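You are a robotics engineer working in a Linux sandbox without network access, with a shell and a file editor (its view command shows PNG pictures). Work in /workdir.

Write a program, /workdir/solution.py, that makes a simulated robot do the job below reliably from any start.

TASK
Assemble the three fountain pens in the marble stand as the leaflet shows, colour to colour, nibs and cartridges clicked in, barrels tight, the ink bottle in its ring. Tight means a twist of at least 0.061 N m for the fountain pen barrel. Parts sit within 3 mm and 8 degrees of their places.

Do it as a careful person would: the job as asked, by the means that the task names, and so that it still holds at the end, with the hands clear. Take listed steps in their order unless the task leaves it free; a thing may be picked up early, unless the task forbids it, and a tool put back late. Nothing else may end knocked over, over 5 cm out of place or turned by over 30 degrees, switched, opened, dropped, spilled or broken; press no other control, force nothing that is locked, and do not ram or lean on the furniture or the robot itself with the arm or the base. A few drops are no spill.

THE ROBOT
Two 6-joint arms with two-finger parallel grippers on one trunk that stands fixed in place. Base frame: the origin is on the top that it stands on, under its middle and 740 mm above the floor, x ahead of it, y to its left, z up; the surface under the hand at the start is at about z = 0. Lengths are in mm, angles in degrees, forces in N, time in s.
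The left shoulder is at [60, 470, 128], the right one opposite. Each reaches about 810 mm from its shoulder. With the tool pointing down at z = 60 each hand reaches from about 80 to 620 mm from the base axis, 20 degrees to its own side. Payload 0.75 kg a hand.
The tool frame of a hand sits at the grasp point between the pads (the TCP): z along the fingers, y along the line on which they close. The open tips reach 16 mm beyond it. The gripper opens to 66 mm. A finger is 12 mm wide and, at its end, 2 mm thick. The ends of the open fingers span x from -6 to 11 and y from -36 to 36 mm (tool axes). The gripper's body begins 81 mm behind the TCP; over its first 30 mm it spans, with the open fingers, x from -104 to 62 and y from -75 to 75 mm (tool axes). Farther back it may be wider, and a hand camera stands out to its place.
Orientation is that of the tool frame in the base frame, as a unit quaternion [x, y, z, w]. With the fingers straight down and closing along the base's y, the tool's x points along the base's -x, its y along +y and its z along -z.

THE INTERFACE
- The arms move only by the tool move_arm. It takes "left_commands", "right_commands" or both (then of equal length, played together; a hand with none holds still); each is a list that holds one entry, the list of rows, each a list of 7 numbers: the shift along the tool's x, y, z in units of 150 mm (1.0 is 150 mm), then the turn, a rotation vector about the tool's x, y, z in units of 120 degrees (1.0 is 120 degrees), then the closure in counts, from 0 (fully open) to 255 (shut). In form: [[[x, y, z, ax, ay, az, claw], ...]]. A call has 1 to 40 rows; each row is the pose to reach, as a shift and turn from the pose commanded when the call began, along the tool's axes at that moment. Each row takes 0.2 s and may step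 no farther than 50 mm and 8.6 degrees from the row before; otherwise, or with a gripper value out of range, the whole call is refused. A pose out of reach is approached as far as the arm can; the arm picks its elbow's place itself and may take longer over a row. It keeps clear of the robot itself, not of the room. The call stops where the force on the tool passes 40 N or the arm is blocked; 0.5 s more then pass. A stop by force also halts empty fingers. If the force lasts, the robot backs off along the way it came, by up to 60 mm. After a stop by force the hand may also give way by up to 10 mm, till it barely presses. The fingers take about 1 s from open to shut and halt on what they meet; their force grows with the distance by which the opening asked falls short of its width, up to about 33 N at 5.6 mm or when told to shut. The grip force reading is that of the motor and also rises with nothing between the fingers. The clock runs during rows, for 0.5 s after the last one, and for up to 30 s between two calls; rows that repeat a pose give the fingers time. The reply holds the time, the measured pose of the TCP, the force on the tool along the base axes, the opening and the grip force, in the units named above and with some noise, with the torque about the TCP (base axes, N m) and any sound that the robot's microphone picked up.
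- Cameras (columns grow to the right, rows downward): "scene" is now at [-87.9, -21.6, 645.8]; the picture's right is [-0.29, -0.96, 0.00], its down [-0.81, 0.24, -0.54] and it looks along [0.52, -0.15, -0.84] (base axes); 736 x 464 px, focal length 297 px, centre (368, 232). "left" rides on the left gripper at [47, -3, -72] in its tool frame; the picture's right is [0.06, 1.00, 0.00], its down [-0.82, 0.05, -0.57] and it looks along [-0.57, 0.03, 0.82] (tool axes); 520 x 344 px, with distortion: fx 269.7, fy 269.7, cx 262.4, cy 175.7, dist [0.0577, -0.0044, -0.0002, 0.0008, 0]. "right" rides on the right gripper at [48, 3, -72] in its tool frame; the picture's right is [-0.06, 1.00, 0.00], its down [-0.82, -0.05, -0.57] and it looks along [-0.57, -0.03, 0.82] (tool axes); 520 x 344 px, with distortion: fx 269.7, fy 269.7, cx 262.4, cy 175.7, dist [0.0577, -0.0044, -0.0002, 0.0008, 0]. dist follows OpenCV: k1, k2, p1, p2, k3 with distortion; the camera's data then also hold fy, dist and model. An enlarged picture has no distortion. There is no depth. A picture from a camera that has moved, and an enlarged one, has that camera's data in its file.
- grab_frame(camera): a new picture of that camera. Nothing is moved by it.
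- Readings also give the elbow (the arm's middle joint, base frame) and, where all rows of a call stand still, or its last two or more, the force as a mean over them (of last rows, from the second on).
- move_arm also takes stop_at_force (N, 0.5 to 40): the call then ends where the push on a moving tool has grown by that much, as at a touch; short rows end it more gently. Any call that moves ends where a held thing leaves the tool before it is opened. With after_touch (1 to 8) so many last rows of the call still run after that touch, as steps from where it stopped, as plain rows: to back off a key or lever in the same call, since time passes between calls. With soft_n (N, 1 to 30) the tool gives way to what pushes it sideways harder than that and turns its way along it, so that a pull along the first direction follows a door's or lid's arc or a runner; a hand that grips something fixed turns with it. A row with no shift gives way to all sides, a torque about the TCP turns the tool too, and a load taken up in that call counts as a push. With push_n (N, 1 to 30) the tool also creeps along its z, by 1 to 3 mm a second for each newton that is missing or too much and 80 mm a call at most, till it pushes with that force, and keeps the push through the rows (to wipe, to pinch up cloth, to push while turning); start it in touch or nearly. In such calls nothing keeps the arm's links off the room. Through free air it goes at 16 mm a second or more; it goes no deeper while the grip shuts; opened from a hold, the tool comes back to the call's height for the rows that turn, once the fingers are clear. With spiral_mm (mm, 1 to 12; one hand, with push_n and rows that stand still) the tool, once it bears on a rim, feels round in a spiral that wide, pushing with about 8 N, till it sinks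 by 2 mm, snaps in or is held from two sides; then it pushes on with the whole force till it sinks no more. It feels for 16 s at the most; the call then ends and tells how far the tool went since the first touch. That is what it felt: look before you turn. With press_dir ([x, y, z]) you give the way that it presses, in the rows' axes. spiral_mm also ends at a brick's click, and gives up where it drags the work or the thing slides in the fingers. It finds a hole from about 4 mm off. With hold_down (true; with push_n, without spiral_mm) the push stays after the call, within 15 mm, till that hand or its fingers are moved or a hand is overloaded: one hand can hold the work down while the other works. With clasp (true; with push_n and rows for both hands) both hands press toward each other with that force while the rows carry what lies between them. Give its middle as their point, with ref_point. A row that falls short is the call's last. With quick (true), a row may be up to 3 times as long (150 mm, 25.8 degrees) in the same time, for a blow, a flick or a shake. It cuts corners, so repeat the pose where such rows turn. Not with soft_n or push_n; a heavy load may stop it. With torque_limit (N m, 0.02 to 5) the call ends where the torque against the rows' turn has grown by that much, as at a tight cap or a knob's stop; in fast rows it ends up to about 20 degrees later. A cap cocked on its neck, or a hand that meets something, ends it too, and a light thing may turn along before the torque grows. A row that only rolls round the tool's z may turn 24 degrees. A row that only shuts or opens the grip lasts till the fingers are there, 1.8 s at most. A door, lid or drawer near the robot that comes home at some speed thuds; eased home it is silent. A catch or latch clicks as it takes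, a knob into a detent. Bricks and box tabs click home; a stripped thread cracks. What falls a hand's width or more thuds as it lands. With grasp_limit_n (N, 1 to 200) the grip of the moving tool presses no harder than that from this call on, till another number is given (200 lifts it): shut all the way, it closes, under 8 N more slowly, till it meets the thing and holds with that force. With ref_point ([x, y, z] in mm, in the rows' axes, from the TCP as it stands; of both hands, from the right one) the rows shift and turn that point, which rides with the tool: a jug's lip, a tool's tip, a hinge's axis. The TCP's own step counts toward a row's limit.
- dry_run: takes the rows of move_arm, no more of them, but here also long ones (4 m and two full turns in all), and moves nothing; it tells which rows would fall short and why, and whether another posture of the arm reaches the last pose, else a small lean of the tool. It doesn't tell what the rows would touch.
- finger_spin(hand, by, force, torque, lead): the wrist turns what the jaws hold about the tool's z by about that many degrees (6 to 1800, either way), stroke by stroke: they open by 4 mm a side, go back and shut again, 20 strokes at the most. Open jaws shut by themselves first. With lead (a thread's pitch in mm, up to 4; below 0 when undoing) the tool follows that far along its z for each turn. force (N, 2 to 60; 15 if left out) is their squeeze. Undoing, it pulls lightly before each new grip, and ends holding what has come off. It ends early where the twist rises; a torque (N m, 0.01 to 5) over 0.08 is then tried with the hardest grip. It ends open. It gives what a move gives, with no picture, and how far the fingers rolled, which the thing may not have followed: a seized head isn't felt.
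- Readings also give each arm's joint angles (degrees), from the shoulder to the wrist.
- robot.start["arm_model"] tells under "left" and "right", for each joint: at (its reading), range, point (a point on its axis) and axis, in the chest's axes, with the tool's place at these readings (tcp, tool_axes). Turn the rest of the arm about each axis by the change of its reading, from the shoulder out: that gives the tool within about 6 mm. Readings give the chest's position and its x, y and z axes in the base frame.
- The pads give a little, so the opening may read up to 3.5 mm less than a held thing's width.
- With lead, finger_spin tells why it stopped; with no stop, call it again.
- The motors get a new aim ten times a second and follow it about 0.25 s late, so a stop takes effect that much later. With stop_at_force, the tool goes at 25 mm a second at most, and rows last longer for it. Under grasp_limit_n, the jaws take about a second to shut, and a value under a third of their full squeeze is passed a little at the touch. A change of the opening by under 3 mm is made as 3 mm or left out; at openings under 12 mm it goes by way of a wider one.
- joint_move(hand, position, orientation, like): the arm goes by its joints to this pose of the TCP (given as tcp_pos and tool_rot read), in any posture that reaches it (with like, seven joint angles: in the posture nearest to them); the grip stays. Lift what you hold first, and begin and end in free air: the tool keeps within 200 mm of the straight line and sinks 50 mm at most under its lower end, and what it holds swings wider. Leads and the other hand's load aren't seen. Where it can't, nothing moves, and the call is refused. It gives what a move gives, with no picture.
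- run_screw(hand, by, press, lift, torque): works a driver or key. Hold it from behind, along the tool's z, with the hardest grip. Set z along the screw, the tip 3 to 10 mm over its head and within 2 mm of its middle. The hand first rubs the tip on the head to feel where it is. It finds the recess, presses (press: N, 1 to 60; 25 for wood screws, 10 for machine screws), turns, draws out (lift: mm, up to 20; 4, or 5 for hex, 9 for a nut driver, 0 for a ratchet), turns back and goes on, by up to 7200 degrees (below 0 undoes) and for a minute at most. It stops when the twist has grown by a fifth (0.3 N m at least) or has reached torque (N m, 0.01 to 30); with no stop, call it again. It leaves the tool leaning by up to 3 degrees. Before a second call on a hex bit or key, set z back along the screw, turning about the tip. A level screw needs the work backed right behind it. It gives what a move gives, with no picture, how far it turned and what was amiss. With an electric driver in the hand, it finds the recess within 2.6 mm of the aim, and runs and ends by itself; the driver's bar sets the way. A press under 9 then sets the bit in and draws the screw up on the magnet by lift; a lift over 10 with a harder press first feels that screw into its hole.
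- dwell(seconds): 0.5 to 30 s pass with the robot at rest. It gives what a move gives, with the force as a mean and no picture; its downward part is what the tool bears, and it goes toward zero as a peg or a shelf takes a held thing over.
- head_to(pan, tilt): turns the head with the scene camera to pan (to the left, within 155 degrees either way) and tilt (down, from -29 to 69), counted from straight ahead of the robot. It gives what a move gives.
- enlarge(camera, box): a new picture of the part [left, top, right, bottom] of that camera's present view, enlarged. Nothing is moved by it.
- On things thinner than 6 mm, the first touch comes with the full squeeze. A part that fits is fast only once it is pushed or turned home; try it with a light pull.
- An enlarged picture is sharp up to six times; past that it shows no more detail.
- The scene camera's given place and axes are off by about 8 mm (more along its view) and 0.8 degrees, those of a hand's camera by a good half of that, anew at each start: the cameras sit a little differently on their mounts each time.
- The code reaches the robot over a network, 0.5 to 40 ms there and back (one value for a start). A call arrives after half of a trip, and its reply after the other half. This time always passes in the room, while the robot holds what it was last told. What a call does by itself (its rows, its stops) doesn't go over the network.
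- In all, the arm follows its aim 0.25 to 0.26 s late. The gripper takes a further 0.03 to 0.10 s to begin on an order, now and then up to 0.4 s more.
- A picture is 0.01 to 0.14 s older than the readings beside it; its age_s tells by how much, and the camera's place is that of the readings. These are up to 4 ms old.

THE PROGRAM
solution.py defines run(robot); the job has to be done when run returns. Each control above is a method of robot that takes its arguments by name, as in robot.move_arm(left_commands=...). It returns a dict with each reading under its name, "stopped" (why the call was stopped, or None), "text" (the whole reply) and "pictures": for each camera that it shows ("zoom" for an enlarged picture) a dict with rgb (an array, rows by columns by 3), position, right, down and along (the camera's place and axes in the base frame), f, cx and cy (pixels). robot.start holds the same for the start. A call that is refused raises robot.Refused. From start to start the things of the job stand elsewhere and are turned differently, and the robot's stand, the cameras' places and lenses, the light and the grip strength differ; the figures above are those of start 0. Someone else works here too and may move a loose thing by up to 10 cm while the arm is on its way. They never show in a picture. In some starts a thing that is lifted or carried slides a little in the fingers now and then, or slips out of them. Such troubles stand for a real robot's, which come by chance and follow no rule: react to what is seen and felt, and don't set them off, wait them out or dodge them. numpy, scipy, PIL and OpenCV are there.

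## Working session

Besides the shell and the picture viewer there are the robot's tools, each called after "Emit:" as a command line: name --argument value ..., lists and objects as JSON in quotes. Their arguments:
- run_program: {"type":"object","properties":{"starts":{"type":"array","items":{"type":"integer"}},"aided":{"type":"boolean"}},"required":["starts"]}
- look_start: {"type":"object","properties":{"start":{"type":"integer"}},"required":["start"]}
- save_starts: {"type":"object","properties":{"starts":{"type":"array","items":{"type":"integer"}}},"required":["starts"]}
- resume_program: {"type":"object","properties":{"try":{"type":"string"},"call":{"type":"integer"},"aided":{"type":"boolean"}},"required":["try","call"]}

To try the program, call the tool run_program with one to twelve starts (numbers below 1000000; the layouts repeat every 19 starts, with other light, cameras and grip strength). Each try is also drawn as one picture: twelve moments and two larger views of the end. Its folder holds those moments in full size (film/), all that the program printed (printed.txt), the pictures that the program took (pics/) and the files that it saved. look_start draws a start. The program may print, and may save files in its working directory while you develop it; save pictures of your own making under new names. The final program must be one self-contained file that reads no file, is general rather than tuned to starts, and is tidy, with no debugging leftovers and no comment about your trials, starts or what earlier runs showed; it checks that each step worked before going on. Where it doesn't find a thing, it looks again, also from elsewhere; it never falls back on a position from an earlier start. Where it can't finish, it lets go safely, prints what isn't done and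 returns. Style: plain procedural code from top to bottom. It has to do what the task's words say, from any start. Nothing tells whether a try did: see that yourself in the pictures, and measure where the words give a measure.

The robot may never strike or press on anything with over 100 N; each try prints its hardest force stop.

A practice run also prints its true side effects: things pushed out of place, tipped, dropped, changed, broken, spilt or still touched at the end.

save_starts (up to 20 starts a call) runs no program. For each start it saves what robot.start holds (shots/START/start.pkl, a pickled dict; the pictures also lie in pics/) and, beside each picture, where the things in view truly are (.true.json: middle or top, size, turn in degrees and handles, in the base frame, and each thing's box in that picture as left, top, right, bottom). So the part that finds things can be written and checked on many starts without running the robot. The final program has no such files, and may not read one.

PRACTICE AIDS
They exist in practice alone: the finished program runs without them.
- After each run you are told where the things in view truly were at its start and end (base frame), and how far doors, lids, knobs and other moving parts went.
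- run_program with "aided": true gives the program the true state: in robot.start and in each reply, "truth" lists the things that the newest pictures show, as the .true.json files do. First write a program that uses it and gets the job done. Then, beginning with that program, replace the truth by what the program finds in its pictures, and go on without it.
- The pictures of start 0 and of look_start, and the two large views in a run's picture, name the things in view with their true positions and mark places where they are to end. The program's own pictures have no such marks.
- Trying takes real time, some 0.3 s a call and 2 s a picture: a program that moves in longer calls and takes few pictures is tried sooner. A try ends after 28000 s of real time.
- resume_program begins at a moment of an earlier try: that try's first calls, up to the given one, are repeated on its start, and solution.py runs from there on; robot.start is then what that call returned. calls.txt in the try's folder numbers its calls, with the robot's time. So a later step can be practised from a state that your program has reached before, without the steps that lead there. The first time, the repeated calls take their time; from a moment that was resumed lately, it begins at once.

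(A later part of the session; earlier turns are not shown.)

```bash
cd /workdir; cat src/d_arm.py src/e_look.py src/f_plan.py
```

```text
# ---------------------------------------------------------------- the arms
# The readings come from the motors. An arm's 'error' holds what truly has to be added
# to its six joints and to its shoulder's place.

UPPER_ARM, UPPER_ARM_BEND, FOREARM, HAND = 305.85, 11.227, 300.0, 199.7
JOINT_RANGE = np.array([[-165, -95, 12, -160, 14, -168], [165, 66, 170, 160, 121, 168]])
STIFFNESS = np.array([43, 265, 227, 10, 37, 10.4])  # N m per radian


def new_arm(name, start):
    side = 1 if name == 'left' else -1
    arm = {'name': name, 'side': side, 'shoulder': np.array([60.0, 470.0 * side, 128.0]), 'claw': 0, 'load': None,
           'error': np.zeros(9), 'ready': False}
    arm['aim'] = read_pose(start, arm)
    arm['mount'] = arm['stated_mount'] = inv(arm['aim']) @ camera_of(start['pictures'][name])
    return arm


def links(arm, q):
    """Elbow, wrist and tool pose at these joint angles."""
    base = shift(*arm['shoulder']) @ turn(z=q[0])
    elbow = base @ turn(y=q[1] + UPPER_ARM_BEND) @ shift(z=UPPER_ARM)
    wrist = elbow @ turn(y=q[2] - UPPER_ARM_BEND) @ shift(z=FOREARM)
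    return elbow[:3, 3], wrist[:3, 3], wrist @ turn(z=q[3]) @ turn(y=q[4]) @ turn(z=q[5]) @ shift(z=HAND)


def joints(arm, pose):
    """Joint angles for a tool pose; beyond reach, those of the stretched arm."""
    x, y, z = pose[:3, 3] - HAND * pose[:3, 2] - arm['shoulder']
    span = np.sqrt(x * x + y * y + z * z)
    heading, slope = np.degrees(np.arctan2([y, np.hypot(x, y)], [x, z]))
    excess = UPPER_ARM ** 2 - FOREARM ** 2
    raised, lowered = np.degrees(np.arccos(np.clip([(span ** 2 + excess) / (2 * UPPER_ARM * span), (span ** 2 - excess) / (2 * FOREARM * span)], -1, 1)))
    m = (turn(z=heading) @ turn(y=slope + lowered))[:3, :3].T @ pose[:3, :3]
    wrist = np.degrees([np.arctan2(m[1, 2], m[0, 2]), np.arccos(np.clip(m[2, 2], -1, 1)), np.arctan2(m[2, 1], -m[2, 0])])
    return np.r_[heading, slope - raised - UPPER_ARM_BEND, raised + lowered + UPPER_ARM_BEND, wrist]


def true_pose(arm, q, error):
    return shift(*error[6:]) @ links(arm, q + error[:6])[2]


def joints_for(arm, pose):
    """The joint readings at which the tool truly has a pose."""
    return joints(arm, shift(*-arm['error'][6:]) @ pose) - arm['error'][:6]


def reserve(arm, pose):
    """How many degrees a pose leaves to the nearest joint limit; below zero it is out of reach."""
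    q = joints_for(arm, pose)
    return min((q - JOINT_RANGE[0]).min(), (JOINT_RANGE[1] - q).min(), q[2] - UPPER_ARM_BEND - 14)


def read_pose(readings, arm):
    pose = shift(*readings[arm['name'] + '_tcp_pos'])
    pose[:3, :3] = Rotation.from_quat(readings[arm['name'] + '_tool_rot']).as_matrix()
    return pose


def present_joints(cell, arm):
    return joints(arm, read_pose(cell['now'], arm))


def tool_pose(cell, arm):
    return true_pose(arm, present_joints(cell, arm), arm['error'])


def opening(cell, arm):
    return cell['now'][arm['name'] + '_width']


def holds(cell, arm):
    return opening(cell, arm) > 0.45 * arm['load']['width']


def command(cell, control, **arguments):
    cell['now'] = getattr(cell['robot'], control)(**arguments)
    cell['snaps'] += any(line.startswith('heard') and 'snap' in line for line in cell['now']['text'].splitlines())
    return cell['now']


def play(cell, arm, aims, **options):
    """Sends the tool through these commanded poses."""
    while aims:
        rows = [to_twist(inv(arm['aim']) @ aim) / [150, 150, 150, 120, 120, 120] for aim in aims[:40]]
        count = next((k for k, row in enumerate(rows) if norm(row[3:]) > 1.4), len(rows))
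        reply = command(cell, 'move_arm', **{arm['name'] + '_commands': [[[*map(float, row), arm['claw']] for row in rows[:count]]]}, **options)
        if reply['stopped']:
            arm['aim'] = resting_aim(cell, arm)
            raise Setback(f"the {arm['name']} arm stopped: {reply['stopped']}")
        arm['aim'], aims = aims[count - 1], aims[count:]
        if arm['load'] and not holds(cell, arm):
            raise Setback('it left the fingers')


def straight(start, end, stride):
    way = to_twist(inv(start) @ end)
    count = int(max(norm(way[:3]) / stride, norm(way[3:]) / 6)) + 1
    return [start @ from_twist(way * k / count) for k in range(1, count + 1)]


def friction_band(arm, q):
    """The least and the greatest lead of the command over each joint that leave it at rest."""
    _, wrist, tool = links(arm, q)
    reach = norm(((wrist + tool[:3, 3]) / 2 - arm['shoulder'])[:2])
    return np.array([[-0.08, 0.35 - 0.0045 * reach, -0.75, -0.1, -0.15, -0.1], [0.08, 0.38 - 0.0016 * reach, -0.2, 0.1, 0.1, 0.15]])


def follow(cell, arm, path, **options):
    """Takes the tool through true poses, leading each joint by what its friction and load hold back."""
    q = present_joints(cell, arm)
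    lead, aims = joints(arm, arm['aim']) - q, [arm['aim']]
    for k, pose in enumerate(path):
        goal = joints_for(arm, pose)
        low, high = friction_band(arm, goal)
        edge = np.where(goal > q, high, low)
        short = (edge - lead) * (goal - q) > 0
        lead = lead + (edge - lead) * np.where(short, ramp(np.abs(goal - q), 0.02, 0.12), 0.4)
        for aim in [q + lead] * (k == 0 and len(path) > 1) + [goal + lead]:
            aims += straight(aims[-1], links(arm, aim)[2], 45)
        q = goal
    play(cell, arm, aims[1:], **options)


def move(cell, arm, pose, stride=10, **options):
    follow(cell, arm, straight(tool_pose(cell, arm), pose, stride), **options)


def resting_aim(cell, arm):
    """The commanded pose that leaves the arm where it is."""
    q = present_joints(cell, arm)
    return links(arm, q + friction_band(arm, q).mean(0))[2]


def relax(cell, arm):
    """Takes off whatever the arm presses or pulls with."""
    play(cell, arm, straight(arm['aim'], resting_aim(cell, arm), 10))


def press(cell, arm, pose, point, force):
    """Holds the tool at a true pose while one of its points pushes with a force, given in N along the base axes."""
    q = joints_for(arm, pose)
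    levers = np.array([apply(links(arm, q + e)[2], point) - apply(links(arm, q - e)[2], point) for e in np.eye(6)]) / np.radians(2000)
    give = np.degrees(levers @ force / STIFFNESS)
    low, high = friction_band(arm, q)
    lead = give + low + (high - low) * ramp(give, -0.1, 0.1)
    play(cell, arm, straight(arm['aim'], links(arm, q + lead)[2], 3))


def lack(cell, arm, pose, point=(0, 0, 0)):
    """How far a point of the tool still is from where a tool pose would have it, along the base axes."""
    return apply(pose, point) - apply(tool_pose(cell, arm), point)


def creep(cell, arm, end, way, point=(0, 0, 0)):
    """Goes straight to a pose in small steps, from a way (a vector) short of it, and aims off by what a point of the tool
    has missed so far. Ends early where the tool is held up. Gives the distance that is left."""
    trim, along = np.zeros(3), unit(way)
    for share in np.linspace(1, 0, int(norm(way) / 3.2) + 2)[1:]:
        pose = shift(*-share * way) @ end
        move(cell, arm, shift(*trim) @ pose, 2)
        miss = lack(cell, arm, pose, point)
        trim = np.clip(trim + 0.5 * miss, -3, 3)
        if miss @ along > 5.5:
            break
    return lack(cell, arm, end, point) @ along


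def set_jaws(cell, arm, width, **options):
    arm['claw'] = int(np.clip(255 * (1 - width / 66), 0, 255))
    play(cell, arm, [arm['aim']], **options)
    return opening(cell, arm)


def jump(cell, arm, aim):
    """Goes to a commanded pose by the joints, which also makes the commanded pose known again."""
    like = np.insert(joints(arm, aim) * [-arm['side'], 1, 1, -arm['side'], 1, -arm['side']], 2, 0)
    command(cell, 'joint_move', hand=arm['name'], position=aim[:3, 3].tolist(),
            orientation=Rotation.from_matrix(aim[:3, :3]).as_quat().tolist(), like=like.tolist())
    arm['aim'] = aim


# ---------------------------------------------------------------- looking with the hands

HAND_F, HAND_CENTRE, HAND_SIZE = 272.0, np.array([262.4, 175.7]), np.array([520.0, 344.0])


def zoom_on(cell, camera, low, high, size):
    """An enlarged picture that holds the box from low to high, at most six times enlarged."""
    part = size * np.clip(((high - low) / size).max(), 1 / 6, 1)
    corner = np.clip((low + high - part) / 2, 0, size - part)
    return prepare(cell['robot'].enlarge(camera=camera, box=[*map(float, corner), *map(float, corner + part)])['pictures']['zoom'], cell['cast'][camera])


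def hand_picture(cell, arm, points, margin):
    """A picture of these points in the camera's frame, with a margin in mm around them."""
    depth = np.maximum(points[:, 2:], 30)
    where, margin = points[:, :2] / depth * HAND_F + HAND_CENTRE, margin / depth * HAND_F
    low, high = np.clip((where - margin).min(0), 0, HAND_SIZE), np.clip((where + margin).max(0), 0, HAND_SIZE)
    return zoom_on(cell, arm['name'], low, high, HAND_SIZE)


def find_mount(cell, arm):
    """Finds where the camera sits on the hand from how the fingers look at several openings."""
    views = []
    for width in (66, 40, 18):
        shape = finger_shape(set_jaws(cell, arm, width))
        for points in (shape['edges'][:, :3], shape['edges'][shape['edges'][:, 2] > 0, :3]):
            views.append((hand_picture(cell, arm, apply(inv(arm['mount']), points), 8), shape, NOTHING))
    expected = inv(arm['stated_mount'])
    lever = twist_map(arm['stated_mount'])
    spread = lever @ np.diag(np.array([4, 4, 10, 0.5, 0.5, 0.5]) ** 2) @ lever.T
    result = fit(views, expected, spread, expected, ((8, False), (6, False), (4, False)) + STAGES)
    arm['mount'] = inv(result['pose'])


def twist_map(pose):
    """Takes a small twist in a pose's own frame to the frame that the pose is given in."""
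    rotation = pose[:3, :3]
    return np.block([[rotation, np.radians(np.cross(pose[:3, 3], rotation.T).T)], [np.zeros((3, 3)), rotation]])


def in_the_way(cell, arm, tool, but):
    """Triangles, in the camera's frame, of the fingers and of the things near its view."""
    found = [apply(inv(arm['mount']), finger_shape(opening(cell, arm) - 1.5)['triangles'])]
    for thing in cell['things']:
        if thing is not but and thing['shape'] and thing['pose'] is not None:
            pose = inv(arm['mount']) @ (thing['grip'] if thing is arm['load'] else inv(tool) @ thing['pose'])
            if pose[2, 3] > 20 and norm(pose[:3, 3]) < 400:
                found.append(apply(pose, thing['shape']['triangles']))
    return np.vstack(found)


def best_fit(picture, shape, expected, spread, blockers, reach, size):
    """The best of the fits from several starts, and from further ones while none fits well."""
    by_colour = tuple((mm, False) for mm in (8, 5) if mm < size / 20) + STAGES
    turns = [turn(z=yaw) for yaw in ((-22, -7, 8, 23) if spread[5, 5] > 15 ** 2 else (0,))]
    further = [from_twist(sign * column) for column in np.linalg.cholesky(spread).T[2:] for sign in (-1.3, 1.3)] * int(size < 150)
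    best = {'match': -1}
    for k, (offset, by_edges) in enumerate(list(product(turns, (False, True))) + list(product(further, [True]))):
        if k < 2 * len(turns) or best['match'] < 0.72:
            start = slide_onto(picture, shape, expected @ offset, blockers, reach, by_edges)[0]
            result = fit([(picture, shape, blockers)], expected, spread, start, SHARP_STAGES if by_edges else by_colour)
            best = max(best, result, key=lambda entry: entry['match'])
    return best


def measure(cell, arm, shape, expected, spread, blockers):
    """Fits a shape in the hand camera's frame, enlarging further while that helps."""
    points = outline(shape, expected, NOTHING)['point']
    if len(points) < 10:
        return {'match': 0}
    lever = twist_map(inv(shift(*points.mean(0))))[:3]
    doubt = 2.5 * np.sqrt(np.linalg.eigvalsh(lever @ spread @ lever.T)[-1]) + 1
    picture = hand_picture(cell, arm, apply(expected, points), doubt)
    size = np.ptp(points, axis=0).max()
    result = best_fit(picture, shape, expected, spread, blockers, doubt * picture['f'] / max(apply(expected, points.mean(0))[2], 30), size)
    if doubt > 0.3 * size and picture['f'] < 4 * HAND_F:
        picture = hand_picture(cell, arm, apply(result['pose'], points), 4)
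        result = fit([(picture, shape, blockers)], expected, spread, result['pose'], SHARP_STAGES)
    if not colours_agree(picture, shape, result['pose'], blockers):
        return {'match': 0}
    return {**result, 'joints': joints(arm, picture['pose'] @ inv(arm['stated_mount']))}


def look(cell, arm, thing, doubt):
    """Measures a thing that is not in the hand. doubt is how far it may be off, along and about its own axes."""
    tool = tool_pose(cell, arm)
    expected = inv(tool @ arm['mount']) @ thing['pose']
    result = measure(cell, arm, above(thing['shape'], thing['sunk']), expected, np.diag(np.square(doubt)), in_the_way(cell, arm, tool, thing))
    if result['match'] < 0.45:
        cell['missing'] = thing
        raise Setback(f'the {name_of(thing)} is not where it was')
    put_thing(cell, thing, true_pose(arm, result['joints'], arm['error']) @ arm['mount'] @ result['pose'])
    return result


def look_at_load(cell, arm):
    """Measures how the held part sits in the fingers, and searches farther where it has slid."""
    part, best = arm['load'], {'match': 0}
    blockers = apply(inv(arm['mount']), finger_shape(opening(cell, arm) - 1.5)['triangles'])
    lever = twist_map(inv(shift(z=-10) @ part['grip']))
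    for doubt in ((2, 0.5, 2, 1.5, 4, 2), (3, 0.5, 7, 1.5, 10, 3)):
        if best['match'] < 0.78:
            result = measure(cell, arm, part['shape'], inv(arm['mount']) @ part['grip'], lever @ np.diag(np.square(doubt)) @ lever.T, blockers)
            best = max(best, result, key=lambda entry: entry['match'])
    if best['match'] < 0.45:
        raise Setback('it does not sit in the fingers as it did')
    part['grip'] = arm['mount'] @ best['pose']


# ---------------------------------------------------------------- room to move
# A solid is a box or a rod: the inverse of its middle's pose, its half sizes, and whether it is round.

def box(pose, low, high):
    low, high = np.array(low, float), np.array(high, float)
    return inv(pose @ shift(*(low + high) / 2)), (high - low) / 2, False


def rod(pose, radius, low, high):
    return inv(pose @ shift(z=(low + high) / 2)), np.array([radius, (high - low) / 2]), True


# The table, the wall at its right end, the head's mast and the arms' bases.
FURNITURE = [box(np.eye(4), (-900, -1500, -100), (1500, 1500, 0)), box(np.eye(4), (-900, -1500, 0), (1500, -605, 1000)),
             rod(np.eye(4), 50, 0, 30), rod(turn(y=-19), 36, 0, 650),
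             rod(shift(60, 470), 120, 0, 25), rod(shift(60, -470), 120, 0, 25), rod(shift(60, 470), 85, 0, 150), rod(shift(60, -470), 85, 0, 150)]


def solids_of(thing):
    pose, kind = thing['pose'], thing['kind']
    if kind == 'stand':
        sockets = [rod(pose @ shift(*place), 13.5, 0, 48) for place in SOCKETS.values()]
        return [box(pose, (-118, -42, 0), (118, 42, SLAB_TOP)), rod(pose @ shift(*RING), 26, 0, 32), *sockets]
    if kind == 'leaflet':
        return [box(pose @ turn(y=24), (-12, -218, 0), (120, 218, 302))]
    if kind == 'holder':
        return [box(pose, (-50, -72, 0), (51, 72, 32)), box(pose, (-50, -72, 0), (-8, 72, thing['length']))]
    return [rod(pose, thing['radius'], 0, thing['length'])]


def obstacles(cell, *but):
    things = [thing for thing in cell['things'] if thing['pose'] is not None and thing['grip'] is None and not any(thing is other for other in but)]
    unseen = [box(np.eye(4), (430, -900, 0), (900, 900, 270)), box(np.eye(4), (0, -900, 0), (900, 900, 100))]
    return FURNITURE + unseen * (not things) + [solid for thing in things for solid in solids_of(thing)]


def gaps(points, solids):
    """Each point's distance from the nearest solid."""
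    least = np.full(points.shape[:-1], np.inf)
    for to_local, half, is_round in solids:
        local = np.abs(apply(to_local, points))
        beyond = (np.stack([np.hypot(local[..., 0], local[..., 1]), local[..., 2]], -1) if is_round else local) - half
        least = np.minimum(least, norm(np.maximum(beyond, 0), axis=-1) + np.minimum(beyond.max(-1), 0))
    return least


def hand_balls(width, load=None):
    """Balls (x, y, z, radius) that cover the hand and its load."""
    balls = [(x, y, z, 6) for x in np.linspace(-104, 62, 13) for y in np.linspace(-75, 75, 12) for z in (-81, -111)
             if z == -81 or x in (-104, 62) or abs(y) == 75]
    balls += [(47, 0, -76, 22), (0, 0, -140, 60), (0, 0, -200, 50)]
    for z in (16, 10, 3, -5, -14, -24, -36, -50, -65):
        a, b, c, d = finger_section(z)
        balls += [(x, side * (width / 2 + y), z, 0) for x in (a, (a + b) / 2, b) for y in (c, d) for side in (-1, 1)]
    if load:
        radius = load['radius']
        balls += [(*apply(load['grip'], (0, 0, z)), radius) for z in np.linspace(radius, load['length'] - radius, 6)]
    return np.array(balls)


def clearance(arm, poses, balls, solids):
    """The gap that each ball, the forearm and the back of the upper arm leave at each pose."""
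    points = []
    for pose in poses:
        q = joints_for(arm, pose)
        elbow, wrist, _ = links(arm, q)
        back = apply(shift(*arm['shoulder']) @ turn(z=q[0]) @ turn(y=q[1]), [(-22, -52, 315), (-22, 52, 315)])
        points.append(np.vstack([apply(pose, balls[:, :3]), np.linspace(wrist, elbow, 7)[1:5], back]))
    return gaps(np.array(points), solids) - np.r_[balls[:, 3], [45] * 4, 0, 0]


def burden(arm, poses, balls, solids):
    """How awkward poses are, by how near they come to the joints' limits and to things. The fingertips need the least room."""
    room = min(reserve(arm, pose) for pose in poses)
    if room < 2:
        return np.inf
    gap = (clearance(arm, poses, balls, solids) * np.r_[1 + 5 * ramp(balls[:, 2], -40, 16), [1] * 6]).min()
    return 3 * ramp(room, 22, 2) ** 2 + 6 * ramp(gap, 25, 2) ** 2 if gap > 2 else np.inf


def joint_path(arm, corners):
    path = []
    for a, b in zip(corners, corners[1:]):
        count = int((np.abs(b - a) / [3.5, 3, 3.5, 5, 5, 5.5]).max()) + 1
        path += [true_pose(arm, a + (b - a) * k / count, arm['error']) for k in range(1, count + 1)]
    return path


def travel(cell, arm, goal):
    """Takes the tool to a pose by its joints, raising the arm on the way as far as it takes to keep clear."""
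    start = tool_pose(cell, arm)
    balls, solids = hand_balls(opening(cell, arm), arm['load']), obstacles(cell)
    ends = clearance(arm, [start, goal], balls, solids).min(1)
    best = None
    for up, down in sorted(product((0, 35, 80, 140), repeat=2), key=sum):
        corners = [joints_for(arm, pose) for pose in (start, shift(z=up) @ start, shift(z=down) @ goal, goal)]
        path = joint_path(arm, np.clip(corners, JOINT_RANGE[0] + [0, 0, 12, 0, 0, 0], JOINT_RANGE[1]))
        places = np.array(path)[:, :3, 3]
        wanted = np.min([end + 0.25 * norm(places - pose[:3, 3], axis=1) for end, pose in zip(ends, (start, goal))], axis=0)
        high = places[:, 2] - np.min([pose[2, 3] + 0.3 * norm((places - pose[:3, 3])[:, :2], axis=1) for pose in (start, goal)], axis=0).clip(0, 170)
        spare = min((clearance(arm, path, balls, solids).min(1) - np.minimum(wanted, 35)).min() + 4, 0.2 * high.min() + 3)
        if best is None or spare > best[0] + 1:
            best = spare, path
        if spare > 0:
            break
    follow(cell, arm, best[1])


def pointing_down(place, yaw, tilt=0):
    return shift(*place) @ turn(z=yaw) @ turn(y=180 + tilt)


def park(cell, arm):
    """Takes the hand up and back to beside its own base."""
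    home = pointing_down((230, 470 * arm['side'], 330), 0)
    if norm(tool_pose(cell, arm)[:3, 3] - home[:3, 3]) > 50:
        travel(cell, arm, home)
        jump(cell, arm, links(arm, joints_for(arm, home))[2])
```

```bash
cd /workdir; cat src/g_find.py src/h_hands.py src/i_ready.py
```

```text
# ---------------------------------------------------------------- finding things from afar

def table_picture(cell, pan=0, tilt=66):
    """One sharp picture of the work area from the head, put together from four enlarged ones."""
    for arm in cell['arms']:
        park(cell, arm)
    command(cell, 'head_to', pan=pan, tilt=tilt)
    whole = cell['first_pictures']['scene']
    x, y = whole['cx'], whole['cy']
    height, width = np.array(whole['rgb'].shape[:2]) * min(whole['f'] / 1000, 0.48)
    rows = [[cell['robot'].enlarge(camera='scene', box=[float(v) for v in (left, top, left + width, top + height)])['pictures']['zoom']
             for left in (x - width, x)] for top in (y - height, y)]
    return prepare({**rows[0][0], 'rgb': np.vstack([np.hstack([shot['rgb'] for shot in row]) for row in rows])}, cell['cast']['scene'])


def on_plane(picture, where, height):
    """The point at a height that a pixel shows."""
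    ray = picture['pose'][:3, :3] @ np.r_[(where - picture['centre']) / picture['f'], 1]
    return picture['pose'][:3, 3] + ray * (height - picture['pose'][2, 3]) / ray[2]


def distinct(found, apart):
    """Sorts (score, pose, ...) with the best first, and leaves out what lies near a better one."""
    found = sorted(found, key=lambda entry: -entry[0])
    return [a for k, a in enumerate(found) if all(norm(a[1][:3, 3] - b[1][:3, 3]) > apart for b in found[:k])]


def flat_places(picture, height, inside, outside, yaws):
    """Where a flat pattern with bare table around it lies at a height, as (score, pose), the best first."""
    grid = np.moveaxis(np.mgrid[-100:660:4, -540:540:4, height:height + 1], 0, -1)[:, :, 0]
    covered = sample(picture['maps'][[RED, BLUE, YELLOW, WHITE]].max(0), pixels(picture, apply(inv(picture['pose']), grid)))
    covered[gaps(grid * [1, 1, 0] + [0, 0, 20], FURNITURE[1:]) < 25] = 0
    around = np.moveaxis(np.mgrid[-260:261:4, -260:261:4, 0:1], 0, -1)[:, :, 0]
    found = []
    for yaw in yaws:
        x, y, _ = np.moveaxis(apply(turn(z=-yaw), around), -1, 0)
        plus, minus = inside(x, y), outside(x, y)
        score = cv2.filter2D(covered, -1, (plus / plus.sum() - 1.5 * minus / minus.sum()).astype(np.float32), borderType=cv2.BORDER_REPLICATE)
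        place = grid[np.unravel_index(score.argmax(), score.shape)]
        found.append((score.max(), shift(*place[:2]) @ turn(z=yaw)))
    return distinct(found, 60)


def find_leaflet(picture):
    """The leaflet leans back from a straight lower edge; the hands have to keep off it."""
    def sheet(x, y):
        return (x > 0) & (x < 24) & (np.abs(y) < 210)

    def beside(x, y):
        return (x > -24) & (x < np.where(np.abs(y) > 214, 24, 0)) & (np.abs(y) < 255)

    score, pose = flat_places(picture, 0, sheet, beside, range(-45, 46, 2))[0]
    return pose if score > 0.4 else None


def find_stand(cell, picture):
    """Finds the stand, and takes out of the picture as much of the camera's error as the stand tells."""
    stand = cell['stand']

    def slab(x, y):
        return (np.abs(x) < 114) & (np.abs(y) < 38)

    def beside(x, y):
        return (np.abs(x) < 140) & (np.abs(y) < 64) & ((np.abs(x) > 126) | (np.abs(y) > 50))

    results = []
    for (_, pose), flip in product(flat_places(picture, 14, slab, beside, range(0, 180, 4))[:3], (0, 180)):
        expected = inv(picture['pose']) @ pose @ turn(z=flip)
        start = slide_onto(picture, stand['shape'], expected, NOTHING, 20)[0]
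        spread = np.diag(np.square([15, 15, 15, 1, 1, 4.0]))
        results.append(fit([(picture, stand['shape'], NOTHING)], expected, spread, start, ((8, False), (5, False), (3, False), (2, False), (1, True))))
    best = max(results, key=lambda result: result['match'])
    if best['match'] < 0.5:
        return False
    pose = picture['pose'] @ best['pose']
    ray = pose[:3, 3] - picture['pose'][:3, 3]
    correction = -ray * pose[2, 3] / ray[2]
    place = pose[:3, 3] + correction
    if stand['pose'] is not None and norm(place - stand['pose'][:3, 3]) < 8:
        correction += stand['pose'][:3, 3] - place
    picture['pose'] = shift(*correction) @ picture['pose']
    put_thing(cell, stand, upright(shift(*correction) @ pose, 0))
    return True


def sightings(picture, part, postures, solids):
    """Where a part may be in one of these postures, each a pose over the origin and a hidden depth. Gives (score, pose, depth)."""
    likeness = cv2.blur(picture['maps'][part['colour']], (4, 4))
    tiles = cv2.dilate(likeness, np.ones((20, 20), np.uint8))[10::20, 10::20] > 0.6
    eye, to_camera, found = picture['pose'][:3, 3], inv(picture['pose']), []

    def is_hidden(points):
        return (gaps(points[:, None] + unit(eye - points)[:, None] * np.arange(0, 400, 4)[:, None], solids).min(1) < 0).mean() > 0.5

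    for seed in np.argwhere(tiles)[:, ::-1] * 20 + 10:
        if is_hidden(on_plane(picture, seed, 0)[None] + [0, 0, 1]) and is_hidden(on_plane(picture, seed, 60)[None]):
            continue
        for posture, sunk in postures:
            axis = np.array([(0, 0, z) for z in np.linspace(sunk + 2, part['length'] - 2, 3)])
            middle = apply(posture, axis[1])
            pose = shift(*on_plane(picture, seed, middle[2]) - middle) @ posture
            seen, score = slide_onto(picture, above(part['shape'], sunk), to_camera @ pose, NOTHING, 18)
            pose = shift(*on_plane(picture, pixels(picture, apply(seen, axis[1])), middle[2]) - middle) @ posture
            if score > 0.2 and not is_hidden(apply(pose, axis)):
                found.append((score, pose, sunk))
    checked = []
    for score, pose, sunk in distinct(found, 10)[:5]:
        view, spread = (picture, above(part['shape'], sunk), NOTHING), np.diag(np.square([3, 3, 3, 2, 2, 20.0]))
        result = fit([view], to_camera @ pose, spread, to_camera @ pose, ((2, False), (1, False), (1, True)))
        checked.append((score + result['match'], pose, sunk))
    return distinct(checked, 10)


def find_together(cell, picture, parts, spans):
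    """The poses of upright parts that stand these distances apart, as they do in a holder."""
    solids = obstacles(cell, *parts, *[part['on'] for part in parts])
    best = 0, None
    for choice in product(*[sightings(picture, part, [(shift(z=part['home'][0]), part['home'][1])], solids) for part in parts]):
        poses = [entry[1] for entry in choice]
        misfits = np.abs(np.subtract(spans_of(poses), spans))
        best = max(best, (sum(entry[0] - 0.7 for entry in choice) - misfits.sum() / 20, poses), key=lambda entry: entry[0])
    return best[1]


def spans_of(poses):
    return sorted(norm(a[:2, 3] - b[:2, 3]) for a, b in combinations(poses, 2))


def add_holder(cell, picture, row, height):
    """A holder has two rows of three holes; its parts stand in one, and the other is darker than the table."""
    places = np.array([part['pose'][:3, 3] for part in row]) * [1, 1, 0]
    along = np.linalg.svd(places - places.mean(0))[2][0]
    poses = [shift(*places.mean(0)) @ turn(z=heading_of(along) + side) @ shift(x=29) for side in (-90, 90)]
    holes = [pixels(picture, apply(inv(picture['pose']) @ pose, [(30, y, 32) for y in (-45, 0, 45)])) for pose in poses]
    darkest = cv2.erode(picture['rgb'].min(2), np.ones((9, 9), np.uint8))
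    holder = new_thing('holder', length=height, pose=poses[sample(darkest, np.array(holes)).max(1).argmin()])
    cell['things'].append(holder)
    return holder


def survey(cell, picture):
    """Looks for everything whose place is not known yet."""
    if not find_stand(cell, picture):
        return
    if cell['leaflet']['pose'] is None:
        cell['leaflet']['pose'] = find_leaflet(picture)
    for kind, height in (('barrel', 32), ('cartridge', 32), ('nib', 54)):
        row = [part for part in cell['parts'] if part['kind'] == kind]
        if all(part['pose'] is None for part in row):
            holders = [thing for thing in cell['things'] if thing['kind'] == 'holder' and thing['length'] == height]
            poses = find_together(cell, picture, [{**part, 'on': holders[0] if holders else None} for part in row], (45, 45, 90))
            for part, pose in zip(row, poses or []):
                part['pose'] = pose
            if poses:
                holder = holders[0] if holders else add_holder(cell, picture, row, height)
                for part in row:
                    part['on'] = holder
    for part in cell['parts']:
        if part['kind'] in ('cap', 'bottle') and part['pose'] is None:
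            part['pose'] = (find_together(cell, picture, [part], ()) or [None])[0]


# ---------------------------------------------------------------- choosing a hand and a grasp

TILTS = (0, -15, -30, -42, -54, 15, 30)


def grasp_pose(part, around, tilt):
    """Where the tool takes a part: turned around its axis and tilted from it, the fingertips off the table."""
    pose = part['pose'] @ turn(z=around) @ shift(z=part['hold']) @ turn(y=180 + tilt) @ shift(-3, 0, -10)
    return shift(z=max(0, 1 - apply(pose, [(-1.2, 0, 16), (8.7, 0, 16)])[:, 2].min())) @ pose


def ways_around(part, tilt):
    """The sides from which the fingers can take a part: any or a cap's flats if it stands, from above if it lies."""
    if lean_of(part['pose']) > 30:
        return [heading_of(part['pose'][2, :2]) + (180 if tilt < 0 else 0)]
    return range(30, 360, 60) if part['kind'] == 'cap' else range(0, 360, 15)


def seat_of(cell, part):
    """The pose in which a part is to end, but for its turn."""
    if part['kind'] in ('cap', 'bottle'):
        return cell['stand']['pose'] @ shift(*SOCKETS.get(part['colour'], RING), part['seat'][0])
    return cell['pens'][part['colour']]['pose'] @ shift(z=part['seat'][0] - PARTS['cap']['seat'][0])


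def pick_burden(arm, part, grasp, solids):
    if reserve(arm, shift(z=part['sunk'] + 12) @ grasp) < 2:
        return np.inf
    return burden(arm, [grasp, grasp @ shift(z=-50)], hand_balls(part['width'] + 18), solids)


def best_turn(arm, part, grip, seat, solids):
    """The turn about the seat's axis at which a part is easiest to put in, and how awkward that is."""
    balls, options = hand_balls(part['width'] + 12), []
    for yaw in range(0, 360, 60 if part['kind'] == 'cap' else 15):
        tool = seat @ turn(z=yaw) @ inv(grip)
        options.append((burden(arm, [tool, shift(z=part['entry'] + 15) @ tool, tool @ shift(z=-30)], balls, solids), yaw))
    return min(options)


def choose_grasp(cell, part, seats, arms=None):
    """The hand, side and tilt with which a part is easiest to take and to put at one of the seats, and that seat."""
    solids, best = obstacles(cell, part), (np.inf, None)
    for tilt, arm in product(TILTS, arms or cell['arms']):
        cost = abs(tilt) / 15 + (tilt > 0) + 0.5 * (arm is not cell['arm'])
        if cost < best[0]:
            picking, around = min((pick_burden(arm, part, grasp_pose(part, around, tilt), solids), around) for around in ways_around(part, tilt))
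            grip = inv(grasp_pose(part, around, tilt)) @ part['pose']
            for seat in seats if cost + picking < best[0] else []:
                total = cost + picking + best_turn(arm, part, grip, seat, solids)[0]
                best = min(best, (total, (arm, around, tilt, seat)), key=lambda entry: entry[0])
    return best


# ---------------------------------------------------------------- getting a hand ready

def stand_views(cell, arm):
    """Four poses, as unlike each other as the arm allows, from which its camera sees the stand."""
    stand, balls, solids = cell['stand']['pose'], hand_balls(66), obstacles(cell)
    heading, views = heading_of(stand[:3, 3] - arm['shoulder']), []
    for distance, tilts in ((125, (5, -20)), (125, (-35,)), (190, (-20, -35)), (260, (-35, -45))):
        if len(views) < 10:
            poses = [pointing_down(apply(stand, (x, 0, SLAB_TOP)), heading + yaw, tilt) @ shift(30, 0, -distance)
                     for x, yaw, tilt in product((-45, 0, 45), (-70, -35, 0, 35, 70), tilts)]
            views += [pose for pose in poses if reserve(arm, pose) > 6 and clearance(arm, [pose], balls, solids).min() > 35]
    if len(views) < 4:
        raise Setback(f"the {arm['name']} hand cannot get a view of the stand")
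    best = [min(views, key=lambda pose: np.abs(joints(arm, pose)[3::2]).sum())]
    while len(best) < 4:
        best.append(max(views, key=lambda pose: min(norm(to_twist(inv(other) @ pose)) for other in best)))
    return best


def calibrate(cell, arm):
    """Finds the arm's error: with it, all views show the stand flat on the table and where it was seen before."""
    stand, sights = cell['stand'], []
    first, doubt = upright(stand['pose'], 0), (14, 14, 9, 3, 3, 4)
    scatter = np.diag(np.square([0.4, 0.4, 0.5, 0.25, 0.2, 0.2]))

    def misses(unknown):
        found = [unknown / [1, 1, 1, 2.5, 2.5, 2.5, 10, 10, 3, 2]]
        for sight in sights:
            seen = true_pose(arm, sight['joints'], unknown[:9]) @ arm['mount'] @ sight['pose']
            found.append(np.linalg.solve(np.linalg.cholesky(sight['spread'] + scatter), to_twist(inv(first @ turn(z=unknown[9])) @ seen)))
        return np.concatenate(found)

    set_jaws(cell, arm, 66)
    for view in stand_views(cell, arm):
        travel(cell, arm, view)
        sights.append(look(cell, arm, stand, doubt))
        solution = least_squares(misses, np.zeros(10))
        arm['error'], doubt = solution.x[:9], (6, 6, 4, 2, 2, 2)
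        put_thing(cell, stand, first @ turn(z=solution.x[9]))
    if np.abs(solution.fun[10:]).max() > 6:
        raise Setback('the views of the stand disagree')


def make_ready(cell, arm):
    """Clears the other arm away. Before an arm's first work, measures its camera and its joints."""
    for other in cell['arms']:
        if other is not arm or not arm['ready']:
            cell['arm'] = other
            park(cell, other)
    cell['arm'] = arm
    if not arm['ready']:
        find_mount(cell, arm)
        calibrate(cell, arm)
        arm['ready'] = True
```

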